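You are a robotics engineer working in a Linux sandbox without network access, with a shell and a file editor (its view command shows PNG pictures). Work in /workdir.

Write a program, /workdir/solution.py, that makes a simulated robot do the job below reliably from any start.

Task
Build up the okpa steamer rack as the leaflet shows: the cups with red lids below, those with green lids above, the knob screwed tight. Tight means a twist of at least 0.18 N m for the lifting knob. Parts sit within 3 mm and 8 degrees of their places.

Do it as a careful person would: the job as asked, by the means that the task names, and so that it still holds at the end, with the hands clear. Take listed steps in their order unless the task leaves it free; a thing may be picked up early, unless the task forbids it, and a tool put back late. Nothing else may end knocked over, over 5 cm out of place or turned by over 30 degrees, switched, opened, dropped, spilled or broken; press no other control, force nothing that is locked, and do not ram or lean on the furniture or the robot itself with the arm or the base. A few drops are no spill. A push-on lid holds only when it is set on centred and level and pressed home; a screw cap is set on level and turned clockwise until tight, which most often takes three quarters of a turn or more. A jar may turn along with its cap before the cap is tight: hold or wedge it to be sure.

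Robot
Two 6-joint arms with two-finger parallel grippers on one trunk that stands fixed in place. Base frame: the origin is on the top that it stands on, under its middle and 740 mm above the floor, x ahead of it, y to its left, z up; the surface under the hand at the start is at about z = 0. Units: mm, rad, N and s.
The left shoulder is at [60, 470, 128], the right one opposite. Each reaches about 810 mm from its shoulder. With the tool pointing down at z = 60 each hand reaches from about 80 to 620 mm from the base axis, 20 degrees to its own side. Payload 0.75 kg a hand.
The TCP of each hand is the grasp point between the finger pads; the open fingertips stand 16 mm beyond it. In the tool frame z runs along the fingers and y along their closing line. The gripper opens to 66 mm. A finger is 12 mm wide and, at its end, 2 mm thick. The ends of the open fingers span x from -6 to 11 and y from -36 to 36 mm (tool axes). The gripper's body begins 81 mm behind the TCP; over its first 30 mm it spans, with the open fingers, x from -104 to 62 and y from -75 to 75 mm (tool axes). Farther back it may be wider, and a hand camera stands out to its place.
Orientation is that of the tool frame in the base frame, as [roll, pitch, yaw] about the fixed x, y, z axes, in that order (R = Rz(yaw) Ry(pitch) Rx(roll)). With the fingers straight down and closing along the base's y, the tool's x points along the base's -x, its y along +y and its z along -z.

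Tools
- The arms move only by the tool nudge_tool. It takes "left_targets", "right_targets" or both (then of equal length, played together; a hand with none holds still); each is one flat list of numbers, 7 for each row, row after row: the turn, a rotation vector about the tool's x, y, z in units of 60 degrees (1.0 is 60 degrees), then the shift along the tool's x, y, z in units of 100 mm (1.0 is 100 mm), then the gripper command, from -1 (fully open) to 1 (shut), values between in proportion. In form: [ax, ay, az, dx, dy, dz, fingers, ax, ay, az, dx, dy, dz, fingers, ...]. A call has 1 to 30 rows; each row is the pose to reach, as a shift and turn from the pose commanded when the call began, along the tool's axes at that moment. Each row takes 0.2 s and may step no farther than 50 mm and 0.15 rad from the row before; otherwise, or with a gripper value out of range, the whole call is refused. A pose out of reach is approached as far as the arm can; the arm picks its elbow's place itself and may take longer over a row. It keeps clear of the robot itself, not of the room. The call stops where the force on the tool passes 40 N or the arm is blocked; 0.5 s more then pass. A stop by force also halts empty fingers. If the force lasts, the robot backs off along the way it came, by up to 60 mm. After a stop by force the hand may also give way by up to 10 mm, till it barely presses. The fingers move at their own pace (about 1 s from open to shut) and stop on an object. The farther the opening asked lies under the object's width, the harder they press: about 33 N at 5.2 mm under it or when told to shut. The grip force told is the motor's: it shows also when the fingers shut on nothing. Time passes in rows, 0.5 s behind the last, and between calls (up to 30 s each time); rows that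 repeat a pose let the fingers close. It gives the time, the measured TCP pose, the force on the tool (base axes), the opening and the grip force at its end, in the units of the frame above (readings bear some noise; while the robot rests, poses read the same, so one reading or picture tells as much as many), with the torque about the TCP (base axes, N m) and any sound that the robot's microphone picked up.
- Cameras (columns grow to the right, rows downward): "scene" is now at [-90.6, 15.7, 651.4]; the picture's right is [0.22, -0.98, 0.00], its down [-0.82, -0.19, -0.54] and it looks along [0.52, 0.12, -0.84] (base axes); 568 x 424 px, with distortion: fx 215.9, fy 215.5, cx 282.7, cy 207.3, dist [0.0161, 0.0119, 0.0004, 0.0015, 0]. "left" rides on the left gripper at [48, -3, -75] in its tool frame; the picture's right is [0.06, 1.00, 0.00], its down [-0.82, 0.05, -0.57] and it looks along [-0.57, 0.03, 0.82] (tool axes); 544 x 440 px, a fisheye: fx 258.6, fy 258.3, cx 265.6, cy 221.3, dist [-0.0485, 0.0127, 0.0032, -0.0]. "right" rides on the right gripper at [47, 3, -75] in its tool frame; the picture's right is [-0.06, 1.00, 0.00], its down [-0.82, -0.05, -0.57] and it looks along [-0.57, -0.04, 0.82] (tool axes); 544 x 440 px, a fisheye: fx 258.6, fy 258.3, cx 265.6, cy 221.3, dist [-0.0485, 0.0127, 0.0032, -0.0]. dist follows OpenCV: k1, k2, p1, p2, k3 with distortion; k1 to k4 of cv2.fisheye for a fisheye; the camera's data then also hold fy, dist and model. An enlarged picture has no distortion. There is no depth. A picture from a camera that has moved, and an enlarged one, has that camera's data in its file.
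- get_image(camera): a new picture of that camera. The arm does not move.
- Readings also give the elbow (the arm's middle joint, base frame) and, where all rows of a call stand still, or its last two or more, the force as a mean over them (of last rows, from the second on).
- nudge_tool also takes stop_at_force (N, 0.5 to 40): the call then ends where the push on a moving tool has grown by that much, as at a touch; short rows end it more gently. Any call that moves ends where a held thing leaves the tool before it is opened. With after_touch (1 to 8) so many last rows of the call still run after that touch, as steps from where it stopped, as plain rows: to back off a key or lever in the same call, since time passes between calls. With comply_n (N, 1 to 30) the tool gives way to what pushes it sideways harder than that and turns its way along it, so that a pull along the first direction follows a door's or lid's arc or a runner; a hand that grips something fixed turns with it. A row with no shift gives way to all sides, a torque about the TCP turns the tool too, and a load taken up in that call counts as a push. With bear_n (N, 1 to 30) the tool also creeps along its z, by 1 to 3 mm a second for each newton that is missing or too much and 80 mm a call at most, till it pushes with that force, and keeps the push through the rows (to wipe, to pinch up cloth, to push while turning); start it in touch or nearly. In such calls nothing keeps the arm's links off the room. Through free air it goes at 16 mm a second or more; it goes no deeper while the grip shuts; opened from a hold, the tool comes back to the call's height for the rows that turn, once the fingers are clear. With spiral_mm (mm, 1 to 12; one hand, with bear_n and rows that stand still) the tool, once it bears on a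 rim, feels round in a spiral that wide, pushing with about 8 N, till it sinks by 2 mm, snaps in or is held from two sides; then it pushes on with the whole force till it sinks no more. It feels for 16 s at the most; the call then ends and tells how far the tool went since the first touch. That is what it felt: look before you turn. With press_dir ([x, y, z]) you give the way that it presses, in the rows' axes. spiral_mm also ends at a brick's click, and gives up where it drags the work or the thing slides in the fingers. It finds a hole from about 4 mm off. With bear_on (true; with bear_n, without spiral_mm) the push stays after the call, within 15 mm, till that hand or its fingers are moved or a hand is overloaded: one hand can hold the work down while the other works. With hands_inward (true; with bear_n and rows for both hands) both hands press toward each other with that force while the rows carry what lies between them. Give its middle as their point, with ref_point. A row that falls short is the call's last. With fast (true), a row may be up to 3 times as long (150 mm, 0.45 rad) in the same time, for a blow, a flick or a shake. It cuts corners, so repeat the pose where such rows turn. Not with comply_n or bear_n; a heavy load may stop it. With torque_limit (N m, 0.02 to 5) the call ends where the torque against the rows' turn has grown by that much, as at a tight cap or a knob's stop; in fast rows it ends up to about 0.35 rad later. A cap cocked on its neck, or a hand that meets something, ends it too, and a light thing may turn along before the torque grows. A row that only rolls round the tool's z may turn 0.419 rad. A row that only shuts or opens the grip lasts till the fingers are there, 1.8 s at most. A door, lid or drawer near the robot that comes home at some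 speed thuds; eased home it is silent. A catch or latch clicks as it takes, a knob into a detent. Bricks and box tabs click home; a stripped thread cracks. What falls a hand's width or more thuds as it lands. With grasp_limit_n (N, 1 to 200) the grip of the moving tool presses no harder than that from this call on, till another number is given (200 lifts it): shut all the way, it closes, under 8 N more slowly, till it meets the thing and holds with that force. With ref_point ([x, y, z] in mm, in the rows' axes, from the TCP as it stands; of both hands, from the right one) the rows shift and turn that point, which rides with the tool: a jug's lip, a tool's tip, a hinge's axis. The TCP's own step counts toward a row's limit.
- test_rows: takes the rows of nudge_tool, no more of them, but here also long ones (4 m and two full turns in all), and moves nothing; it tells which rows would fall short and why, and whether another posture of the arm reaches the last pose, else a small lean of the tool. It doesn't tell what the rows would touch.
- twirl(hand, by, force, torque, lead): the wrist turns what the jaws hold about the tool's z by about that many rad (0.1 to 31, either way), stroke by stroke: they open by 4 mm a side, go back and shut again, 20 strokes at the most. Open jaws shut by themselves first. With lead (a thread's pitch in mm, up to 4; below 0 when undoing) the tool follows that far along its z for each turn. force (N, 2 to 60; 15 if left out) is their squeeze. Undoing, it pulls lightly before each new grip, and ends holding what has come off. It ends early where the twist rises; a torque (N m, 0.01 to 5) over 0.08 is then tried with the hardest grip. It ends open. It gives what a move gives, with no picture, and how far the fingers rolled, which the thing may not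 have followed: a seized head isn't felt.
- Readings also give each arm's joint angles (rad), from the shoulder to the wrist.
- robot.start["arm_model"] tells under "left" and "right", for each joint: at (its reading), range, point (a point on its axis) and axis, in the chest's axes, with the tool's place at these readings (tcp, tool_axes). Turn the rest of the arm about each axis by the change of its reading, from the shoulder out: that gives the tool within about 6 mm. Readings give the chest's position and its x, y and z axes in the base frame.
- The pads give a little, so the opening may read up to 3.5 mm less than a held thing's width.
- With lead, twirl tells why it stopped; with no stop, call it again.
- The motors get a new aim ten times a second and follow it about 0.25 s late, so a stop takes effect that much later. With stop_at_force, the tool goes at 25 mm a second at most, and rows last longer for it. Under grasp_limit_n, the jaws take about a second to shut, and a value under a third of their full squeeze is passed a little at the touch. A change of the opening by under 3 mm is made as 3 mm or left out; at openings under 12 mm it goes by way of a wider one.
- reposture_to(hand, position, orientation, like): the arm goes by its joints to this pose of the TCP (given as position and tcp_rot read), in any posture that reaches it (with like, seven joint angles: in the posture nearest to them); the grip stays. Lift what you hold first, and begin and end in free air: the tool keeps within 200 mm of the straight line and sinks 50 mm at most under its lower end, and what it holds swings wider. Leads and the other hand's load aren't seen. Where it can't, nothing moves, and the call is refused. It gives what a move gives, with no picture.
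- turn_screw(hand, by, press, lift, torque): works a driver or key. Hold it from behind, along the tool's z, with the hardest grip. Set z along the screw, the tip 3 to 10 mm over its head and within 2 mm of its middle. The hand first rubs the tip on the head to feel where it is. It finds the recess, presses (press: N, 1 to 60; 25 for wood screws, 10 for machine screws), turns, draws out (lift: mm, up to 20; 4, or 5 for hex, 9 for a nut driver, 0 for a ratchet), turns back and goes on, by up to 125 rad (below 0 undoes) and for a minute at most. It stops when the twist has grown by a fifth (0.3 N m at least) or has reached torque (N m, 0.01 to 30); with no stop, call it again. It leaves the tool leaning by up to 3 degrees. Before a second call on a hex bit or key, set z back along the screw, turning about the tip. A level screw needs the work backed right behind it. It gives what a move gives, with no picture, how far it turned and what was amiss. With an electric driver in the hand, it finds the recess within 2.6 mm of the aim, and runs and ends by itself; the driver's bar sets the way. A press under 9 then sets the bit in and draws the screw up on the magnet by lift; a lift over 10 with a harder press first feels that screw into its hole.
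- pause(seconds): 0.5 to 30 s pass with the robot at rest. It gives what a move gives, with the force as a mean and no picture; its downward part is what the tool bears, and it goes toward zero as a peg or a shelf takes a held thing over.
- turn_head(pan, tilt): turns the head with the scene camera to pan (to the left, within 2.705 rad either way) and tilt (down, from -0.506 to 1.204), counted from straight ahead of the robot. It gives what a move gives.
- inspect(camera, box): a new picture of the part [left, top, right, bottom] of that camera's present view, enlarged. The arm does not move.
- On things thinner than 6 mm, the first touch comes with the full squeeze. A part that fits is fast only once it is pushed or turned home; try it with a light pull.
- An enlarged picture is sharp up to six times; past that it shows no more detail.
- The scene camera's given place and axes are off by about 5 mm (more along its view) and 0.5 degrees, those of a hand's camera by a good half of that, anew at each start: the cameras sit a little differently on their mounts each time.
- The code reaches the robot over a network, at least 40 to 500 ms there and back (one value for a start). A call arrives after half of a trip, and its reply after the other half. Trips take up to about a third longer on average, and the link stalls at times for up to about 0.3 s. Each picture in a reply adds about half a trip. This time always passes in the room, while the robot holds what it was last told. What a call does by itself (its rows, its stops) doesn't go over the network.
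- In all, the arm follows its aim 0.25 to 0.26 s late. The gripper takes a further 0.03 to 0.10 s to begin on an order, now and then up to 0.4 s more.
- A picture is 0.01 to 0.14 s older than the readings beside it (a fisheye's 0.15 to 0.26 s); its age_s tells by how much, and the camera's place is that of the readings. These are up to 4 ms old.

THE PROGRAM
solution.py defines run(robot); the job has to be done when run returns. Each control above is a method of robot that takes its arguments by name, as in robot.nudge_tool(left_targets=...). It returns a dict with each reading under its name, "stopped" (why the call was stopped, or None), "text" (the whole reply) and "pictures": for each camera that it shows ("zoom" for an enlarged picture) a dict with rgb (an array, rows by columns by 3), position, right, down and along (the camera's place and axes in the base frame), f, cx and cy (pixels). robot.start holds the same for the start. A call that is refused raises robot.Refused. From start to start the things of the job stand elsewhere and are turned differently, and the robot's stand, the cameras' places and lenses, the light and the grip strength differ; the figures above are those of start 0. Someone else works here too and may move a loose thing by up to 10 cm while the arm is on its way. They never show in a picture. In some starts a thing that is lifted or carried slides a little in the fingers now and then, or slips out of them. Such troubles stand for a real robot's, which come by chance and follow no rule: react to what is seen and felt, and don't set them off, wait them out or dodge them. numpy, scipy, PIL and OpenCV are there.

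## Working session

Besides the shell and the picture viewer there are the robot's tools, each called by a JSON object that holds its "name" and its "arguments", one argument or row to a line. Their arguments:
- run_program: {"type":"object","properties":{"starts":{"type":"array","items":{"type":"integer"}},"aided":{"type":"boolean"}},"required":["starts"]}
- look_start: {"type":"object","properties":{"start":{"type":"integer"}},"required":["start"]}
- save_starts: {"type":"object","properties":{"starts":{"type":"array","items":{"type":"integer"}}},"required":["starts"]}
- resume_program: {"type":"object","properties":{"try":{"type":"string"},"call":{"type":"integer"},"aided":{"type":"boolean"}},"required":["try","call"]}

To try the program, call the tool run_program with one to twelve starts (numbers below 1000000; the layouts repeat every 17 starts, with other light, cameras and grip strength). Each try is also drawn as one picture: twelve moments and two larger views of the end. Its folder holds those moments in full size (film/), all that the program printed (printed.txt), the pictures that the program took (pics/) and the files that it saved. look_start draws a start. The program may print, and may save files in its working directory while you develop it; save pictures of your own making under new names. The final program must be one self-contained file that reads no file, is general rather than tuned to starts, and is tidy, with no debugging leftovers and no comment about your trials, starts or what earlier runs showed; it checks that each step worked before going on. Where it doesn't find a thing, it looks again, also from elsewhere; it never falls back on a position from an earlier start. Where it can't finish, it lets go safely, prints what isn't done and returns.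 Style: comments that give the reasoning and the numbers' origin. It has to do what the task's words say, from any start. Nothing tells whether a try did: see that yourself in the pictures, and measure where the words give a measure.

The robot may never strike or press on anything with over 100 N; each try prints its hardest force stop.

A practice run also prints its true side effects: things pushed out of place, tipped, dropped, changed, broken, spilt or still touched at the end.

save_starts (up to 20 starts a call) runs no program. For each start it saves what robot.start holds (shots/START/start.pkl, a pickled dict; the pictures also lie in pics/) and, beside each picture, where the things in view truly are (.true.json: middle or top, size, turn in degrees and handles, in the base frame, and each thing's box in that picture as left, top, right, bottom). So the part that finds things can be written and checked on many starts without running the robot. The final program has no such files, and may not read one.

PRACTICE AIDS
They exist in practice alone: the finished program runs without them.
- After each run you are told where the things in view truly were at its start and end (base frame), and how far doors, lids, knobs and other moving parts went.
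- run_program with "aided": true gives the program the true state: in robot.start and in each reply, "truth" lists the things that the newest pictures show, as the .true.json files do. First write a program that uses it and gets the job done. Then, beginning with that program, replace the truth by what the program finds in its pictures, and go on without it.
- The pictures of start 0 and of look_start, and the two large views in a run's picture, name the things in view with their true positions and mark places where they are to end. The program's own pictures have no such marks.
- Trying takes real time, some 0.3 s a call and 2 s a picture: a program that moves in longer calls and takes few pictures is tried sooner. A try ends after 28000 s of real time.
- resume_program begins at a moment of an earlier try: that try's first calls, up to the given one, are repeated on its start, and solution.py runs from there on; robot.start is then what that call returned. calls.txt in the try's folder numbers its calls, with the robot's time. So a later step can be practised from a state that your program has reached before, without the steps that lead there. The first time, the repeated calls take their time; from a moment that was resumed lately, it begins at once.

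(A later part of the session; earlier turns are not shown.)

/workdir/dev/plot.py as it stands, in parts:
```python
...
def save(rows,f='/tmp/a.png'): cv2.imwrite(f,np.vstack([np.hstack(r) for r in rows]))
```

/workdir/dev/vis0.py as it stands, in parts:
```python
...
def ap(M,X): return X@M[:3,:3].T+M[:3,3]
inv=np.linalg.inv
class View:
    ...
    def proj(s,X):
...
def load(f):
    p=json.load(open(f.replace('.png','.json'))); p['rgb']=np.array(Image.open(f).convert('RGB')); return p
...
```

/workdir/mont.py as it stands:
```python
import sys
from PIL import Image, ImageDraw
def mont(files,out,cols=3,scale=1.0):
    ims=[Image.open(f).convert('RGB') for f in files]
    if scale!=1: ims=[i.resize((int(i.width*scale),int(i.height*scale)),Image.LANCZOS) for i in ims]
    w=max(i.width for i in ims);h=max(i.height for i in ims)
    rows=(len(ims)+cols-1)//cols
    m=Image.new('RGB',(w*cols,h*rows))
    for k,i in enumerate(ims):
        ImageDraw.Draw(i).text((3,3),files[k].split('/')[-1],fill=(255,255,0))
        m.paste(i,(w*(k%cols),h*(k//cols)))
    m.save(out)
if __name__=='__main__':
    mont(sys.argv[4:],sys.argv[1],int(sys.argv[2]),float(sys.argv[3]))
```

```bash
cd /workdir && cat dev/vis0.py && cat dev/x3.py
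```

```text
import numpy as np, cv2, json, pickle
from scipy.spatial.transform import Rotation as Rot
from scipy.optimize import least_squares
from PIL import Image
np.set_printoptions(precision=2,suppress=True,linewidth=200)
def ex(v): return cv2.Rodrigues(np.asarray(v,float))[0]
def rv(R): return Rot.from_matrix(R).as_rotvec()
def T(R=None,p=(0,0,0)):
    M=np.eye(4); M[:3,3]=p
    if R is not None: M[:3,:3]=R
    return M
def ap(M,X): return X@M[:3,:3].T+M[:3,3]
inv=np.linalg.inv
class View:
    def __init__(s,p):
        s.rgb=p['rgb']; A=np.array([p['right'],p['down'],p['along']],float).T
        U,_,V=np.linalg.svd(A); s.T=T(U@V,p['position'])
        s.f=np.array([p['f'],p.get('fy',p['f'])]); s.c=np.array([p['cx'],p['cy']]); s.model=p.get('model'); s.dist=p.get('dist')
        s.img=cv2.GaussianBlur(np.sqrt(s.rgb.astype(np.float32)+10)*20,(0,0),0.7)
    def proj(s,X):
        if s.model=='fisheye':
            r=np.hypot(X[...,0],X[...,1])+1e-9; t=np.arctan2(r,X[...,2]); k=s.dist
            u=X[...,:2]*(t*(1+k[0]*t**2+k[1]*t**4+k[2]*t**6+k[3]*t**8)/r)[...,None]
        else:
            u=X[...,:2]/np.maximum(X[...,2:],1)
            if s.model:
                k1,k2,p1,p2,k3=s.dist; x,y=u[...,0],u[...,1]; r2=x*x+y*y; g=1+k1*r2+k2*r2**2+k3*r2**3
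                u=np.stack([x*g+2*p1*x*y+p2*(r2+2*x*x),y*g+p1*(r2+2*y*y)+2*p2*x*y],-1)
        return u*s.f+s.c
def load(f):
    p=json.load(open(f.replace('.png','.json'))); p['rgb']=np.array(Image.open(f).convert('RGB')); return p
def ring(r,z,c=(0,0),n=72):
    a=np.arange(n)*2*np.pi/n
    return np.c_[c[0]+r*np.cos(a),c[1]+r*np.sin(a),np.full(n,z)],np.c_[-np.sin(a),np.cos(a),0*a]
def line(a,b,n=8):
    a=np.array(a,float);b=np.array(b,float);t=(np.arange(n)+.5)/n
    return a+t[:,None]*(b-a),np.tile((b-a)/np.linalg.norm(b-a),(n,1))
def flank(z0,r0,z1,r1,e,n=8):
    k=(r1-r0)/(z1-z0); d=np.hypot(*e[:2]); c=(r0+k*(e[2]-z0))/d
    c=np.clip(c,-1,1); out=[]
    for sg in(1,-1):
        a=np.arctan2(e[1],e[0])+sg*np.arccos(c); u=np.array([np.cos(a),np.sin(a)])
        out.append(line([*(u*r0),z0],[*(u*r1),z1],n))
    return out
def hidden(X,e,solids):
    D=e-X; L=np.linalg.norm(D,axis=1); D=D/L[:,None]; H=np.zeros(len(X),bool)
    for so in solids:
        z0,r0,z1,r1=so[:4]; holes=so[4] if len(so)>4 else []
        dz=np.where(abs(D[:,2])<1e-6,1e-6,D[:,2])
        ta,tb=(z0+.1-X[:,2])/dz,(z1-.1-X[:,2])/dz
        lo,hi=np.maximum(np.minimum(ta,tb),0.3),np.minimum(np.maximum(ta,tb),L)
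        t=lo[:,None]+(hi-lo)[:,None]*np.linspace(0,1,2 if holes else 24)**2
        P=X[:,None]+t[...,None]*D[:,None]
        ins=np.hypot(P[...,0],P[...,1])<r0+(r1-r0)*(P[...,2]-z0)/(z1-z0)-.15
        for cx,cy,r in holes: ins&=np.hypot(P[...,0]-cx,P[...,1]-cy)>r+.15
        H|=ins.any(1)&(hi>lo)
    return H
def cup(d,e):
    so=[(0,d['rb'],d['z1'],d['r1']),(d['z1'],d['r2'],d['z2'],d['r3']),(d['z2'],28.5,52,28.5)]
    E=[ring(d['rb'],0,n=48),ring(d['r2'],d['z1'],n=48),ring(28.5,d['z2'],n=48),ring(d['rt'],52,n=48)]
    for s in so: E+=flank(*s,e,5)
    return E,so
def tier(d,e):
    hs=[(d['R']*np.cos(a),d['R']*np.sin(a),d['rh']) for a in np.radians([45,135,225,315])]
    so=[(0,93,d['t'],93,hs),(0,d['rb'],30,d['rb'])]
    E=[ring(93,d['t'],n=120)]+[ring(r,d['t'],(x,y),40) for x,y,r in hs]+[ring(d['rb'],30,n=32)]+flank(d['t'],d['rb'],30,d['rb'],e)
    s=d['s']/2; C=[(s,s,30),(-s,s,30),(-s,-s,30),(s,-s,30)]
    E+=[line(C[i],C[i-1],5) for i in range(4)]
    return E,so
def stand(d,e):
    so=[(0,90,d['t'],90),(0,d['rc'],d['zc'],d['rc']),(0,d['s']/2,d['zs'],d['s']/2),(0,3,159,3)]
    E=[ring(90,d['t'],n=120),ring(d['rc'],d['zc'],n=32)]+flank(d['t'],d['rc'],d['zc'],d['rc'],e)+flank(d['zs']+4,d['rs'],158,d['rs'],e,5)+[ring(d['rt'],159,n=16)]
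    s=d['s']/2
    E+=[line((a*s,b*s,d['zc']),(a*s,b*s,d['zs']),16) for a in(1,-1) for b in(1,-1)]
    return E,so
def pts(model,d,M):
    e=inv(M)[:3,3]; E,so=model(d,e)
    X=np.vstack([a for a,b in E]);D=np.vstack([b for a,b in E])
    return X,D,e,so
def search(v,u,n,rng,tl=2):
    k=np.arange(-rng-1,rng+1.01,0.5); t=np.c_[-n[:,1],n[:,0]]
    P=0
    for o in range(-tl,tl+1):
        G=(u[:,None]+k[None,:,None]*n[:,None]+o*t[:,None]).astype(np.float32)
        P=P+cv2.remap(v.img,G[...,0],G[...,1],cv2.INTER_CUBIC,borderMode=cv2.BORDER_REPLICATE)/(2*tl+1)
    g=np.linalg.norm(P[:,2:]-P[:,:-2],axis=2); k=k[1:-1]
    pk=(g[:,1:-1]>=g[:,2:])&(g[:,1:-1]>g[:,:-2])
    sc=np.where(pk,np.minimum(g[:,1:-1],15)**.5*g[:,1:-1]**.25*np.exp(-.5*(k[1:-1]/(rng*.6))**2),0)
    i=sc.argmax(1)+1; j=np.arange(len(u)); a,b,c=g[j,i-1],g[j,i],g[j,i+1]
    return k[i]+.25*(a-c)/np.minimum(a-2*b+c,-1e-6)*(sc.max(1)>0),b*(sc.max(1)>0)
def fit(items,x0,sig,sched=(12,8,5,3,2,2)):
    """items(x)->[(view,model,dims,T_cam_obj)]"""
    x=np.array(x0,float); sig=np.array(sig,float)
    for rng in sched:
        obs=[]
        for v,m,d,M in items(x):
            X,D,e,so=pts(m,d,M); u=v.proj(ap(M,X)); t=v.proj(ap(M,X+D*.1))-u; t/=np.linalg.norm(t,axis=1)[:,None]+1e-9; n=np.c_[t[:,1],-t[:,0]]
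            h,w=v.rgb.shape[:2]
            ok=~hidden(X,e,so)&(u[:,0]>3)&(u[:,0]<w-4)&(u[:,1]>3)&(u[:,1]<h-4)&(ap(M,X)[:,2]>10)
            if hasattr(v,'mask'): ok[ok]&=~v.mask[u[ok,1].astype(int),u[ok,0].astype(int)]
            if ok.sum()==0: obs.append((ok,u[ok],n[ok],np.zeros(0))); continue
            o,g=search(v,u[ok],n[ok],rng)
            obs.append((ok,u[ok]+o[:,None]*n[ok],n[ok],np.clip((g-2)/5,0,1)))
        def res(y,raw=False):
            r=np.concatenate([((v.proj(ap(M,pts(m,d,M)[0][ok]))-q)*n).sum(1) for (v,m,d,M),(ok,q,n,w) in zip(items(y),obs)])
            return r
        W=np.concatenate([o[3] for o in obs])
        r=res(x); J=np.array([(res(x+np.eye(len(x))[i]*sig[i]*1e-4)-r)/1e-4 for i in range(len(x))]).T
        dx=np.zeros(len(x)); c=max(rng/5,.5)
        for it in range(8):
            w=W/(1+((r+J@dx)/c)**2)**2/c**2
            dx=-np.linalg.solve(J.T@(J*w[:,None])+np.eye(len(x)),J.T@(w*r)+(x-x0)/sig)
        x=x+dx*sig; r=r+J@dx
    cov=inv(J.T@(J*w[:,None])+np.eye(len(x)))
    return x,np.sqrt(np.diag(cov))*sig,((abs(r)<1)*(W>0)).mean() if len(r) else 0,len(r)
def draw(its,sc=2):
    out={}
    for v,m,d,M in its:
        im=out.setdefault(id(v),cv2.resize(v.rgb,None,fx=sc,fy=sc,interpolation=cv2.INTER_CUBIC))
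        X,D,e,so=pts(m,d,M); ok=~hidden(X,e,so)&(ap(M,X)[:,2]>10)
        for u in v.proj(ap(M,X[ok])):
            if abs(u).max()<5000: cv2.circle(im,tuple(int(a) for a in ((u+.5)*sc-.5)*16),16,(255,0,255),-1,cv2.LINE_AA,4)
    return list(out.values())
def pose(x,yaw0=0): return T(ex([x[3],x[4],0])@ex([0,0,x[5]+np.radians(yaw0)]),x[:3])
DC=dict(rb=19,z1=31,r1=24,r2=27,z2=41,r3=27.5,rt=28)
DT=dict(R=57,rh=25,t=1.5,rb=13,s=11)
DS=dict(t=2,rc=12,zc=40,s=10,zs=143,rs=3,rt=2.3)
def run(robot):
    b=Rb(robot)
    def px(h,X):
        p=b.pic(h)['pictures'][h]; v=np.array([p['right'],p['down'],p['along']])@(np.array(X)-p['position'])
        r=np.hypot(v[0],v[1]); t=np.arctan2(r,v[2]) if h!='scene' else r/v[2]
        return np.array([p['cx'],p['cy']])+p['f']*t*v[:2]/r, np.linalg.norm(v), p['f']
    def z(h,X,size,tag):
        b.call('pause',seconds=.5)
        u,d,f=px(h,X); s=max(size/d*f/2,30)
        W,H=(568,424) if h=='scene' else (544,440)
        b.zoom(h,[max(0,u[0]-s),max(0,u[1]-s),min(W,u[0]+s),min(H,u[1]+s)],tag)
    try:
        h='left'
        b.move(h,[335,200,280],down(-40))
        b.repo(h,[335,220,280],down(-40))
        b.move(h,[405,245,130],down(-32,-10))
        z(h,[373,270,25],120,'cup'); z(h,[426,279,13],90,'sleeve')
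        b.move(h,[405,245,230],down(-32,0))
        b.move(h,[291,165,200],down(-53,20))
        z(h,[311,136,145],60,'tip1')
        b.move(h,[285,172,150],down(-53,50))
        z(h,[311,136,145],60,'tip2')
        z(h,[311,136,60],170,'tip2')
        b.move(h,[250,250,260],down(-53,0))
        # gripper seen square-on by the scene camera
        c=np.array(robot.start['pictures']['scene']['position']); P=np.array([230,170,230.])
        n=(P+[0,0,60]-c); n/=np.linalg.norm(n); s=np.cross([0,0,1],n); s/=np.linalg.norm(s); d=np.cross(s,n)
        if d[2]>0: d=-d
        b.repo(h,P,np.array([-n,np.cross(d,-n),d]).T); z('scene',P-d*70,260,'gfront')
        b.repo(h,P,np.array([s,np.cross(d,s),d]).T); z('scene',P-d*70,260,'gside')
        b.repo(h,[300,400,280],down(0))
        for g in(1,0.2,-.6,-1):
            b.move(h,g=g,hold=5); b.pic(h,'fing')
        h='right'
        b.repo(h,[330,-150,260],down(40))
        b.move(h,[393,-60,100],down(50))
        z(h,[393,-60,23],70,'knob')
        b.move(h,[393,-60,250],down(50))
    finally:
        b.save()
```

View /workdir/start0/pics/000_scene.png

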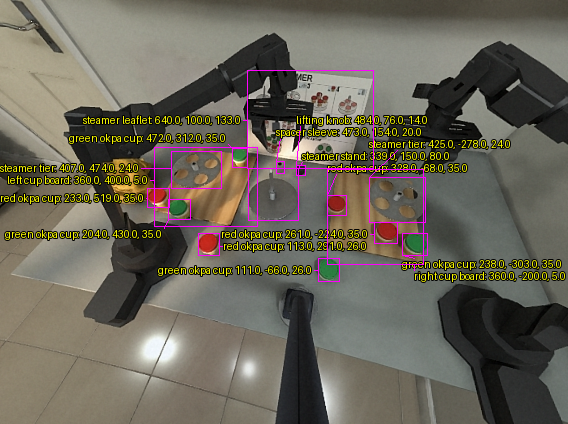

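```bash
cd /workdir && ls shots/3/pics && python3 -c "
import json
d=json.load(open('shots/3/pics/000_scene.true.json'))
print(type(d)); 
for t in (d if isinstance(d,list) else d['things'] if 'things' in d else d): print(t)
" | head -30; ls runs/002_start2/pics | head -50; ls runs/005_start3/pics | grep png
```

```text
000_left.json
000_left.png
000_left.true.json
000_right.json
000_right.png
000_right.true.json
000_scene.json
000_scene.png
000_scene.true.json
<class 'dict'>
{'name': 'steamer stand', 'centre': [311.0, 136.0, 80.0], 'size': [180.0, 180.0, 159.0], 'yaw': 25.0, 'tilt': 0, 'foot_top_z': [0.0, 159.0], 'box': [246, 185, 305, 245]}
{'name': 'steamer tier', 'centre': [418.0, 490.0, 24.0], 'size': [186.0, 186.0, 30.0], 'yaw': -90.0, 'tilt': 0, 'foot_top_z': [9.0, 39.0], 'box': [156, 151, 212, 193]}
{'name': 'red okpa cup', 'centre': [211.0, 587.0, 35.0], 'size': [57.0, 57.0, 52.0], 'yaw': 1.0, 'tilt': 0, 'foot_top_z': [9.0, 61.0], 'box': [105, 197, 131, 220]}
{'name': 'red okpa cup', 'centre': [259.0, -102.0, 35.0], 'size': [57.0, 57.0, 52.0], 'yaw': -155.0, 'tilt': 0, 'foot_top_z': [9.0, 61.0], 'box': [345, 232, 369, 256]}
{'name': 'red okpa cup', 'centre': [101.0, 317.0, 26.0], 'size': [57.0, 57.0, 52.0], 'yaw': -3.0, 'tilt': 0, 'foot_top_z': [0.0, 52.0], 'box': [173, 251, 199, 276]}
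{'name': 'red okpa cup', 'centre': [489.0, 88.0, 26.0], 'size': [57.0, 57.0, 52.0], 'yaw': 173.0, 'tilt': 0, 'foot_top_z': [0.0, 52.0], 'box': [294, 163, 312, 183]}
{'name': 'steamer tier', 'centre': [443.0, -281.0, 24.0], 'size': [186.0, 186.0, 30.0], 'yaw': 174.0, 'tilt': 0, 'foot_top_z': [9.0, 39.0], 'box': [386, 185, 452, 236]}
{'name': 'green okpa cup', 'centre': [133.0, -242.0, 26.0], 'size': [57.0, 57.0, 52.0], 'yaw': 129.0, 'tilt': 0, 'foot_top_z': [0.0, 52.0], 'box': [397, 292, 428, 320]}
{'name': 'green okpa cup', 'centre': [213.0, 450.0, 35.0], 'size': [57.0, 57.0, 52.0], 'yaw': 58.0, 'tilt': 0, 'foot_top_z': [9.0, 61.0], 'box': [148, 205, 173, 229]}
{'name': 'green okpa cup', 'centre': [103.0, -23.0, 26.0], 'size': [57.0, 57.0, 52.0], 'yaw': 113.0, 'tilt': 0, 'foot_top_z': [0.0, 52.0], 'box': [305, 281, 329, 308]}
{'name': 'green okpa cup', 'centre': [373.0, 270.0, 25.0], 'size': [57.0, 57.0, 52.0], 'yaw': -179.0, 'tilt': 75, 'foot_top_z': [-13.0, 63.0], 'box': [229, 181, 251, 199]}
{'name': 'spacer sleeve', 'centre': [426.0, 279.0, 13.0], 'size': [26.0, 26.0, 40.0], 'yaw': 0.0, 'tilt': 90, 'foot_top_z': [-5.0, 31.0], 'box': [235, 175, 250, 183]}
{'name': 'lifting knob', 'centre': [393.0, -60.0, 23.0], 'size': [36.0, 34.0, 28.0], 'yaw': 149.0, 'tilt': 0, 'foot_top_z': [9.0, 37.0], 'box': [337, 198, 351, 212]}
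{'name': 'right cup board', 'centre': [360.0, -150.0, 5.0], 'size': [280.0, 320.0, 9.0], 'yaw': -90.0, 'tilt': 0, 'foot_top_z': [0.0, 9.0], 'box': [316, 175, 426, 288]}
{'name': 'steamer leaflet', 'centre': [639.0, 170.0, 133.0], 'size': [420.0, 193.0, 265.0], 'yaw': -89.0, 'tilt': 0, 'foot_top_z': [0.0, 265.0], 'box': [228, 59, 365, 173]}
{'name': 'left cup board', 'centre': [360.0, 450.0, 5.0], 'size': [280.0, 320.0, 9.0], 'yaw': -90.0, 'tilt': 0, 'foot_top_z': [0.0, 9.0], 'box': [126, 147, 244, 238]}
000_left.json
000_left.png
000_right.json
000_right.png
000_scene.json
000_scene.png
001_zoom.json
001_zoom.png
002_zoom.json
002_zoom.png
003_zoom.json
003_zoom.png
004_zoom.json
004_zoom.png
005_zoom.json
005_zoom.png
006_zoom.json
006_zoom.png
007_zoom.json
007_zoom.png
008_zoom.json
008_zoom.png
009_zoom.json
009_zoom.png
010_zoom.json
010_zoom.png
000_left.png
000_right.png
000_scene.png
006_left.png
007_zoom.png
009_left.png
010_zoom.png
015_left.png
016_zoom.png
020_left.png
021_zoom.png
023_left.png
024_zoom.png
029_scene.png
030_zoom.png
033_scene.png
034_zoom.png
038_left.png
040_left.png
043_left.png
045_left.png
050_right.png
051_zoom.png
```

```bash
cd /workdir && cat dev/an9.py | head -120; cat dev/x2.py
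```

```text
from kin0 import *
rows=[]
for h in('left','right'):
    ims=[]
    for s in range(0,17,2):
        im=np.array(Image.open(f'shots/{s}/pics/000_{h}.png').convert('RGB'))
        c=np.hstack([im[150:230,150:215],im[150:230,320:385]]); c=cv2.resize(c,None,fx=1.5,fy=1.5,interpolation=cv2.INTER_NEAREST)
        c[45]=(255,0,0); c[:,60]=(255,0,0); c[:,135]=(255,0,0); ims.append(c)
    rows.append(np.hstack(ims))
Image.fromarray(np.vstack(rows)).save('/tmp/a.png')
def run(robot):
    b=Rb(robot)
    rng=np.random.default_rng(1)
    try:
        b.pic('scene')
        for h,sg in (('left',1),('right',-1)):
            o='right' if h=='left' else 'left'
            b.repo(o,[330,-sg*480,260],down(0))
            b.repo(h,[330,sg*300,260],down(-sg*30))
            for i in range(26):
                az=-sg*rng.uniform(0,75); r=rng.uniform(230,500)
                p=np.array([60+r*np.cos(np.radians(az)),sg*470+r*np.sin(np.radians(az)),rng.uniform(110,240)])
                p[0]=min(p[0],430)
                if abs(p[1]-70)<230: p[2]=max(p[2],215)
                R=down(az+rng.uniform(-70,70),rng.uniform(-15,35),rng.uniform(-8,8))
                R0,p0=b.cmd[h]
                if p0[2]<215: b.move(h,[p0[0],p0[1],230],quiet=True)
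                b.move(h,[p[0],p[1],max(230,p[2])],R,quiet=True)
                if p[2]<230: b.move(h,p,quiet=True)
                b.show(h,str(i))
                b.pic(h,'view')
            R0,p0=b.cmd[h]
            b.move(h,[p0[0],p0[1],250],quiet=True)
    finally:
        b.save()
```

```bash
cd /workdir && python3 mont.py /tmp/a.png 3 0.8 runs/002_start2/pics/00[1-9]_zoom.png && python3 mont.py /tmp/b.png 3 0.8 runs/005_start3/pics/{006_left,007_zoom,010_zoom,016_zoom,020_left,023_left,030_zoom,034_zoom,051_zoom}.png
```

```text
(no output)
```

View /tmp/a.png

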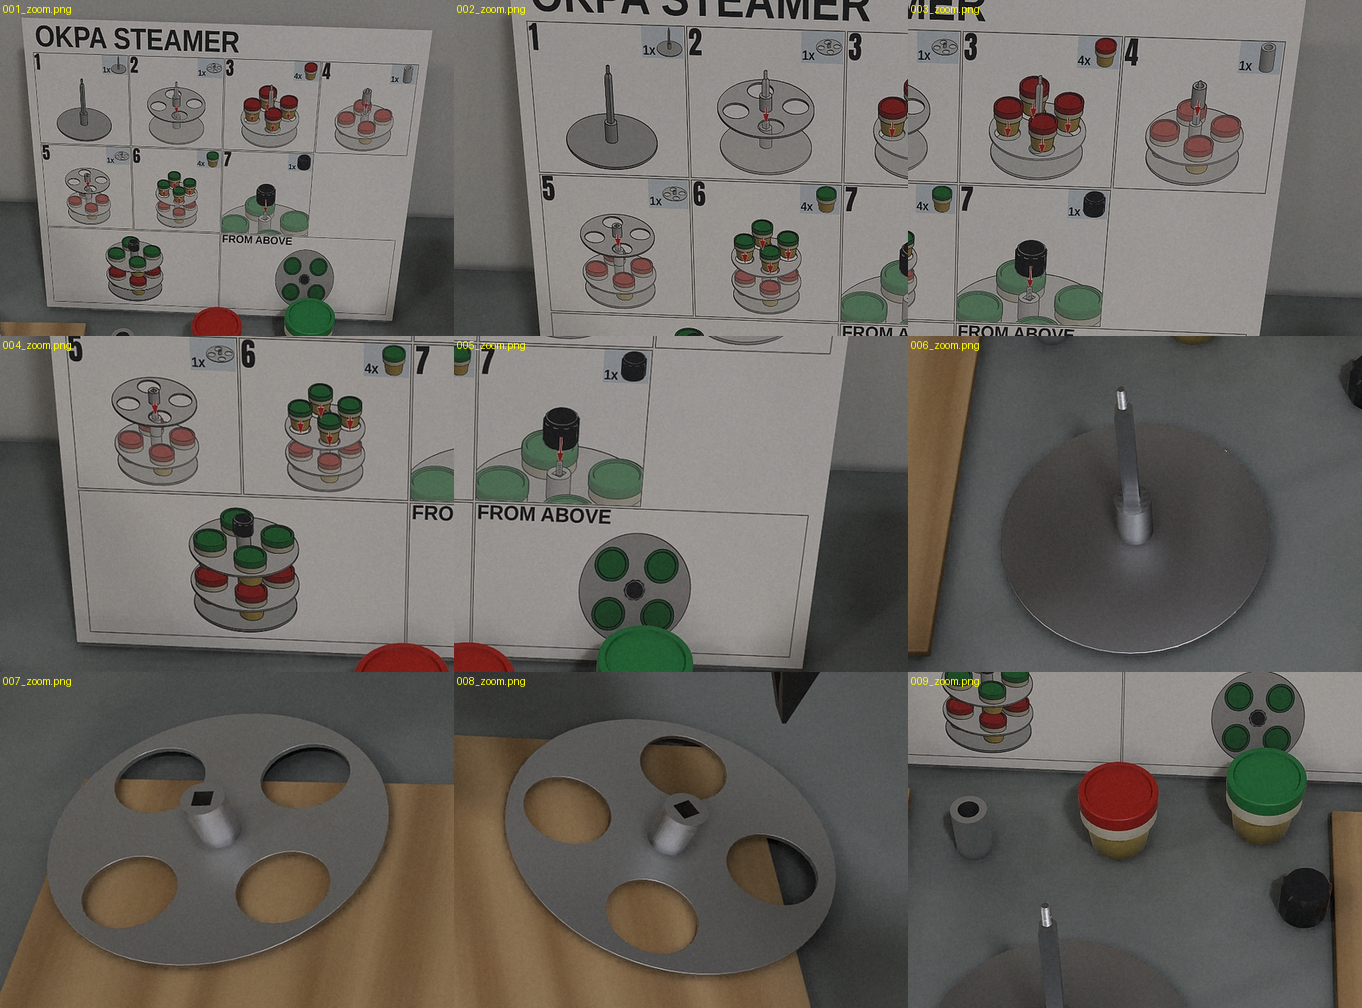

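View /tmp/b.png

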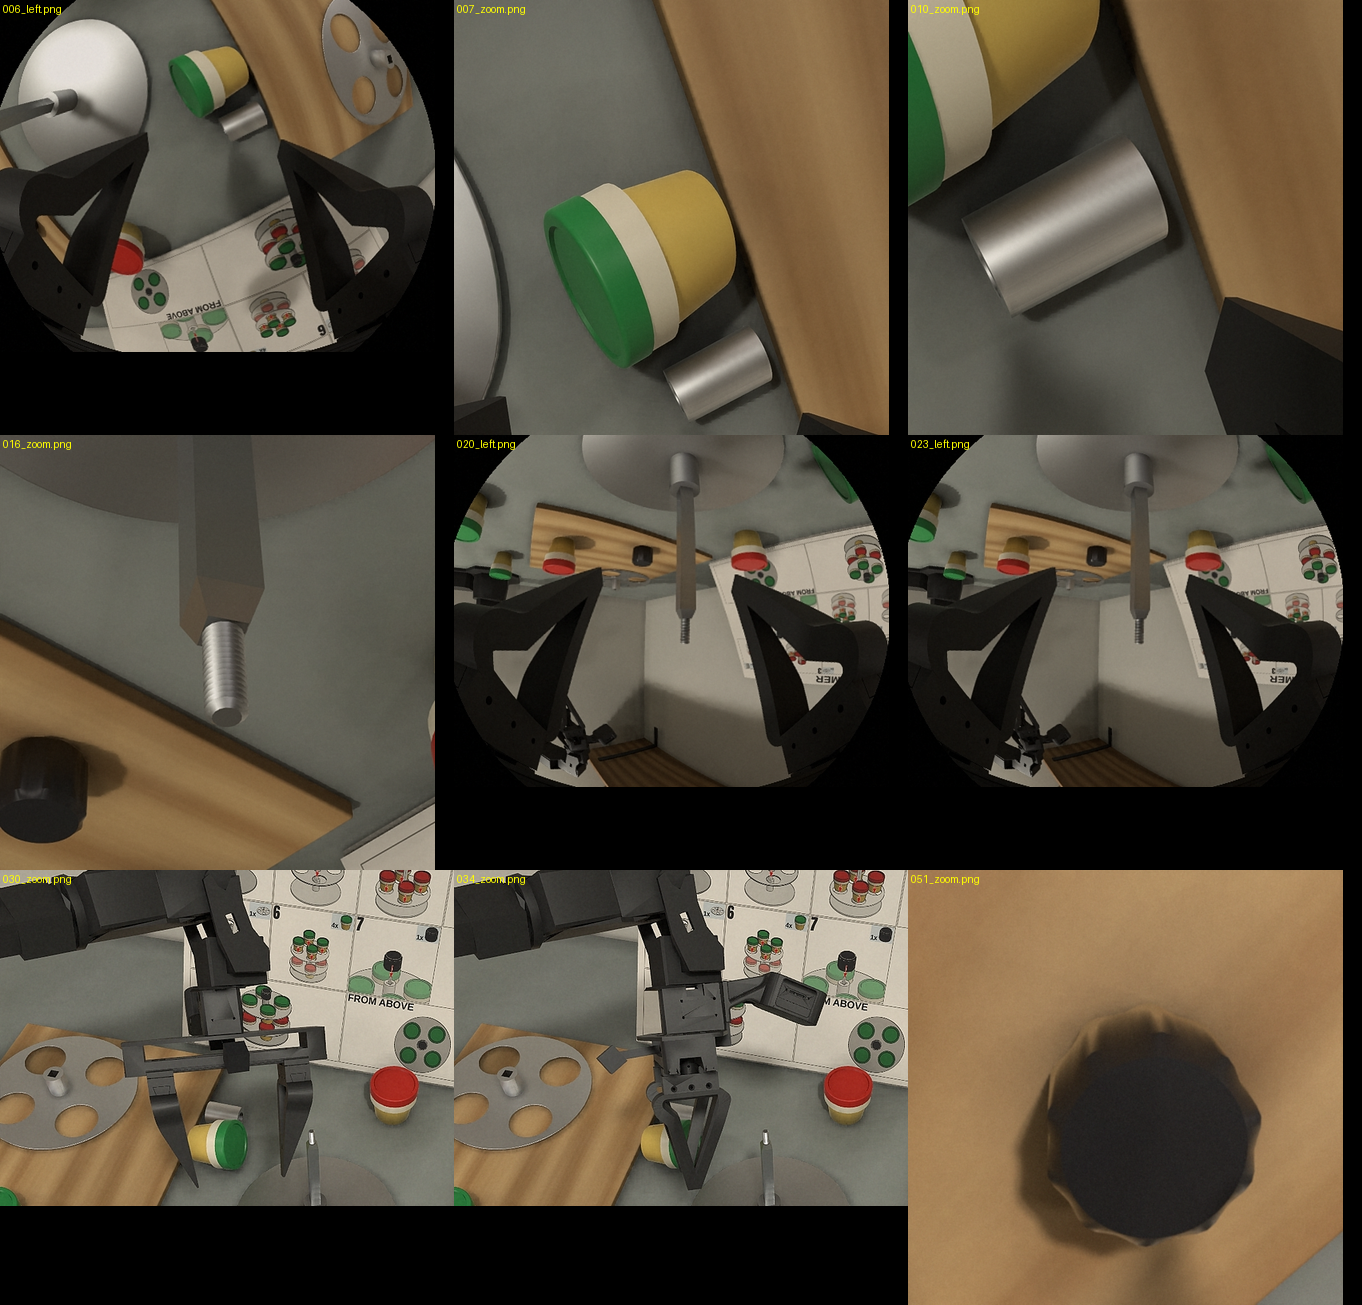

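```bash
cd /workdir && cat > dev/lay.py <<'E'
import json,glob
def layout(s):
    seen={}
    for c in('scene','left','right'):
        d=json.load(open(f'shots/{s}/pics/000_{c}.true.json'))
        k=[k for k in d if isinstance(d[k],list)][0] if 'things' not in d else 'things'
        for t in d[k]: seen[(t['name'],tuple(t['centre']))]=t
    return list(seen.values())
if __name__=='__main__':
    for s in range(17):
        L=layout(s); o=[]
        for n,a in (('stand','S'),('tier','T'),('red','r'),('green','g'),('sleeve','v'),('knob','k'),('left cup board','B')):
            for t in L:
                if n in t['name']:
                    o.append('%s(%d,%d%s%s)'%(a,t['centre'][0],t['centre'][1],',y%d'%t['yaw'] if a in 'ST' or t['tilt']>10 else '',',t%d'%t['tilt'] if t['tilt'] else ''))
        print(s,' '.join(o))
E
python3 dev/lay.py; python3 -c "
import json
d=json.load(open('/workdir/shots/3/pics/000_scene.true.json')); print({k:(v if k!='things' else '') for k,v in d.items()})"
```

```text
0 S(339,150,y90) T(407,474,y85) T(425,-278,y-102) r(113,291) r(261,-224) r(233,519) r(328,-68) g(238,-303) g(204,430) g(111,-66) g(472,312) v(473,154) k(484,76) B(360,400)
1 S(336,68,y-82) T(414,421,y89) T(414,-372,y-175) r(87,333) r(248,-199) r(115,219) r(488,-35) g(251,-337) g(271,356) g(234,-110,t2) g(397,226) v(475,269) k(387,-163) B(360,350)
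2 S(293,74,y3) T(466,395,y-84) T(432,-328,y26) r(250,460) r(228,-261) r(162,233) r(481,48) g(227,-349) g(118,328) g(205,-130) g(501,-56) v(468,153) k(423,-86) B(351,341)
3 S(311,136,y25) T(418,490,y-90) T(443,-281,y174) r(211,587) r(259,-102) r(101,317) r(489,88) g(133,-242) g(213,450) g(103,-23) g(373,270,y-179,t75) v(426,279,y0,t90) k(393,-60) B(360,450)
4 S(330,50,y-90) T(418,390,y-90) T(479,-290,y-5) r(32,301) r(270,-268) r(130,233) r(483,55) g(238,-353) g(265,377) g(152,-110,y-99,t75) g(330,190,y33,t16) v(489,143) k(507,-134) B(360,350)
5 S(323,22,y-105) T(434,389,y167) T(467,-346,y-25) r(259,260) r(238,-265) r(256,375) r(493,-44) g(211,-366) g(103,263) g(238,-177) g(359,167,y3,t75) v(491,50) k(461,-153) B(360,350)
6 S(268,22,y4) T(461,390,y92) T(469,-350,y126) r(249,438) r(238,-265) r(205,220) r(352,-146) g(238,-353) g(85,284) g(92,-111) g(322,240) v(469,148) k(481,-13) B(350,346)
7 S(346,-25,y157) T(454,297,y2) T(496,-401,y-101) r(23,119) r(260,-372) r(235,216) r(323,-168,y172,t75) g(267,-460) g(79,289) g(136,-237) g(324,147) v(498,72) k(409,-225) B(360,250)
8 S(333,128,y104) T(499,429,y7,t5) T(412,-316,y-4) r(241,535) r(238,-215) r(91,258) r(479,-117) g(238,-303) g(225,431) g(163,-71,y95,t75) g(495,54) v(484,188) k(477,-20) B(336,405)
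9 S(269,69,y27) T(504,416,y2) T(419,-391,y95,t5) r(273,478) r(231,-259) r(170,246) r(348,-65,y179,t75) g(230,-347) g(81,299) g(233,-135) g(329,248) v(466,-19) k(498,-116) B(363,352)
10 S(274,-39,y4) T(444,298,y-180) T(445,-404,y-12) r(276,244) r(240,-367) r(33,331) r(356,-228) g(252,-459) g(75,167) g(211,-223) g(365,134) v(489,77) k(489,4) B(365,256)
11 S(290,144,y-64) T(418,490,y-90) T(425,-267,y103) r(260,553) r(238,-165) r(207,445) r(336,-55) g(107,-245) g(135,338) g(112,-34) g(412,333) v(484,73) k(506,-28) B(360,450)
12 S(271,96,y176) T(396,396,y93) T(485,-334,y95) r(204,465) r(20,-296) r(66,237) r(444,-90,y-176,t75) g(261,-363) g(238,379) g(258,-262) g(482,-22) v(325,266) k(499,116) B(360,365)
13 S(328,171,y166) T(418,490,y-90) T(443,-248,y-59) r(152,603,y16,t75) r(238,-165) r(275,341) r(334,45,y-165,t75) g(151,-267,y-146,t75) g(144,312) g(154,-16,y-117,t75) g(380,328) v(490,205) k(464,-53) B(360,450)
14 S(278,-52,y86) T(479,303,y-93) T(494,-395,y88) r(51,294) r(273,-316) r(130,148) r(469,-228) g(233,-442) g(274,382) g(126,-212) g(366,112) v(460,75,y-2,t90) k(466,-57) B(360,250)
15 S(307,40,y86) T(448,381,y175) T(485,-301,y-65) r(101,221) r(238,-245) r(268,343) r(475,61) g(264,-350) g(158,351) g(242,-157) g(404,163,y180,t75) v(472,138) k(488,-38) B(360,350)
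16 S(325,7,y-91) T(424,384,y-89) T(445,-346,y161) r(53,252) r(241,-267) r(139,303) r(478,33) g(206,-361) g(236,214) g(114,-113) g(398,183,y-105,t16) v(370,258) k(494,-44) B(366,344)
{'time_s': 0.0, 'things': ''}
```

```bash
cd /workdir && cat > dev/col.py <<'E'
from vis0 import *
from lay import layout
import collections
S=collections.defaultdict(list)
for s in range(17):
    L=layout(s)
    for c in('scene','left','right'):
        v=View(load(f'shots/{s}/pics/000_{c}.png')); im=cv2.blur(v.rgb,(3,3)).astype(float)
        def at(X):
            Y=ap(inv(v.T),np.array(X,float)); u=v.proj(Y)
            if Y[2]>20 and 20<u[0]<520 and 20<u[1]<400: return im[int(u[1]+.5),int(u[0]+.5)]
        for t in L:
            x,y,z=t['centre']; p=None
            if 'cup board' in t['name']: k='wood'; p=at([x-60,y+(110 if 'right' in t['name'] else -110),9])
            elif 'okpa cup' in t['name'] and t['tilt']==0: k=t['name'][:3]; p=at([x,y,z+25])
            elif 'knob' in t['name']: k='knob'; p=at([x,y,z+8])
            elif 'stand' in t['name']: k='table'; p=at([x-120,y,0])
            if p is not None: S[k,c=='scene'].append(p)
for k in sorted(S):
    a=np.array(S[k]); t=a.sum(1)+30
    P=[5,20,50,80,95]
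    print(k,len(a),'sum',np.percentile(t-30,P).round(),'rg',np.percentile((a[:,0]-a[:,1])/t,P),'gb',np.percentile((a[:,1]-a[:,2])/t,P))
im=np.array(Image.open('runs/005_start3/pics/007_zoom.png').convert('RGB')).astype(float); print(im.shape)
for n,(x,y) in dict(body=(290,300),body2=(310,345),band=(215,330),lid=(180,350),wood=(450,200),table=(150,100)).items():
    p=im[y,x];t=p.sum()+30; print(n,p,((p[0]-p[1])/t).round(2),((p[1]-p[2])/t).round(2))
E
python3 dev/col.py; cat runs/005_start3/pics/007_zoom.json; cat runs/005_start3/pics/030_zoom.json; cat runs/005_start3/pics/029_scene.json; cat runs/005_start3/pics/006_left.json
```

```text
('gre', False) 34 sum [ 50. 157. 258. 312. 334.] rg [-0.3  -0.26 -0.23  0.    0.06] gb [0.01 0.03 0.18 0.2  0.22]
('gre', True) 58 sum [174. 213. 237. 265. 321.] rg [-0.33 -0.32 -0.31 -0.3  -0.29] gb [0.21 0.22 0.23 0.24 0.24]
('knob', False) 24 sum [ 65.  83. 106. 153. 292.] rg [-0.01 -0.    0.    0.02  0.06] gb [0.   0.01 0.02 0.04 0.07]
('knob', True) 17 sum [ 86.  96. 116. 126. 157.] rg [-0.02 -0.01  0.01  0.03  0.04] gb [-0.02  0.    0.01  0.03  0.04]
('red', False) 44 sum [  5.  99. 250. 325. 368.] rg [-0.03  0.    0.28  0.42  0.46] gb [0.   0.   0.02 0.03 0.08]
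('red', True) 63 sum [166. 207. 234. 254. 308.] rg [0.42 0.44 0.47 0.48 0.5 ] gb [0.02 0.02 0.03 0.04 0.04]
('table', False) 17 sum [  2. 311. 387. 423. 455.] rg [-0.03 -0.02 -0.01  0.    0.  ] gb [-0.01 -0.    0.01  0.02  0.03]
('table', True) 17 sum [331. 361. 382. 419. 461.] rg [-0.03 -0.03 -0.02 -0.01 -0.  ] gb [-0.    0.    0.01  0.02  0.03]
('wood', False) 44 sum [206. 323. 386. 434. 474.] rg [-0.02  0.05  0.06  0.08  0.1 ] gb [0.01 0.07 0.09 0.1  0.11]
('wood', True) 34 sum [294. 357. 382. 436. 474.] rg [0.03 0.05 0.06 0.08 0.1 ] gb [0.07 0.09 0.09 0.11 0.11]
(544, 544, 3)
body [165. 137.  67.] 0.07 0.18
body2 [134. 108.  51.] 0.08 0.18
band [ 50. 107.  60.] -0.23 0.19
lid [38. 91. 46.] -0.26 0.22
wood [137. 106.  69.] 0.09 0.11
table [109. 109.  98.] 0.0 0.03
{"position": [374.9, 259.8, 208.6], "right": [0.478, 0.8783, 0.0117], "down": [0.796, -0.4388, 0.417], "along": [0.3714, -0.1901, -0.9088], "f": 542.9, "cx": 245.3, "cy": 620.7, "age_s": 0.23}{"position": [-88.8, 17.7, 653.9], "right": [0.241, -0.9705, 0.0], "down": [-0.8011, -0.1989, -0.5645], "along": [0.5478, 0.136, -0.8255], "f": 891.1, "cx": 421.5, "cy": 404.5, "age_s": 0.028}{"position": [-88.8, 17.7, 653.9], "right": [0.241, -0.9705, 0.0], "down": [-0.8011, -0.1989, -0.5645], "along": [0.5478, 0.136, -0.8255], "f": 253.6, "cx": 282.7, "cy": 207.3, "fy": 253.1, "dist": [0.0161, 0.0119, 0.0004, 0.0015, 0], "model": "radial", "age_s": 0.029}{"position": [374.9, 259.8, 208.7], "right": [0.4781, 0.8783, 0.0116], "down": [0.7959, -0.4388, 0.4172], "along": [0.3716, -0.1902, -0.9087], "f": 258.6, "cx": 265.6, "cy": 221.3, "fy": 258.3, "dist": [-0.0485, 0.0127, 0.0032, -0.0], "model": "fisheye", "age_s": 0.245}
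```

```bash
cd /workdir && python3 -c "
from PIL import Image
a=Image.open('runs/005_start3/pics/007_zoom.png').crop((90,190,410,510)).resize((800,800),Image.BICUBIC)
b=Image.open('runs/005_start3/pics/045_left.png').crop((0,100,544,440)).resize((1088,680),Image.BICUBIC).point(lambda v:int(255*(v/255)**.6))
c=Image.new('RGB',(1888,800)); c.paste(a,(0,0)); c.paste(b,(800,0)); c.save('/tmp/a.png')"
```

```text
(no output)
```

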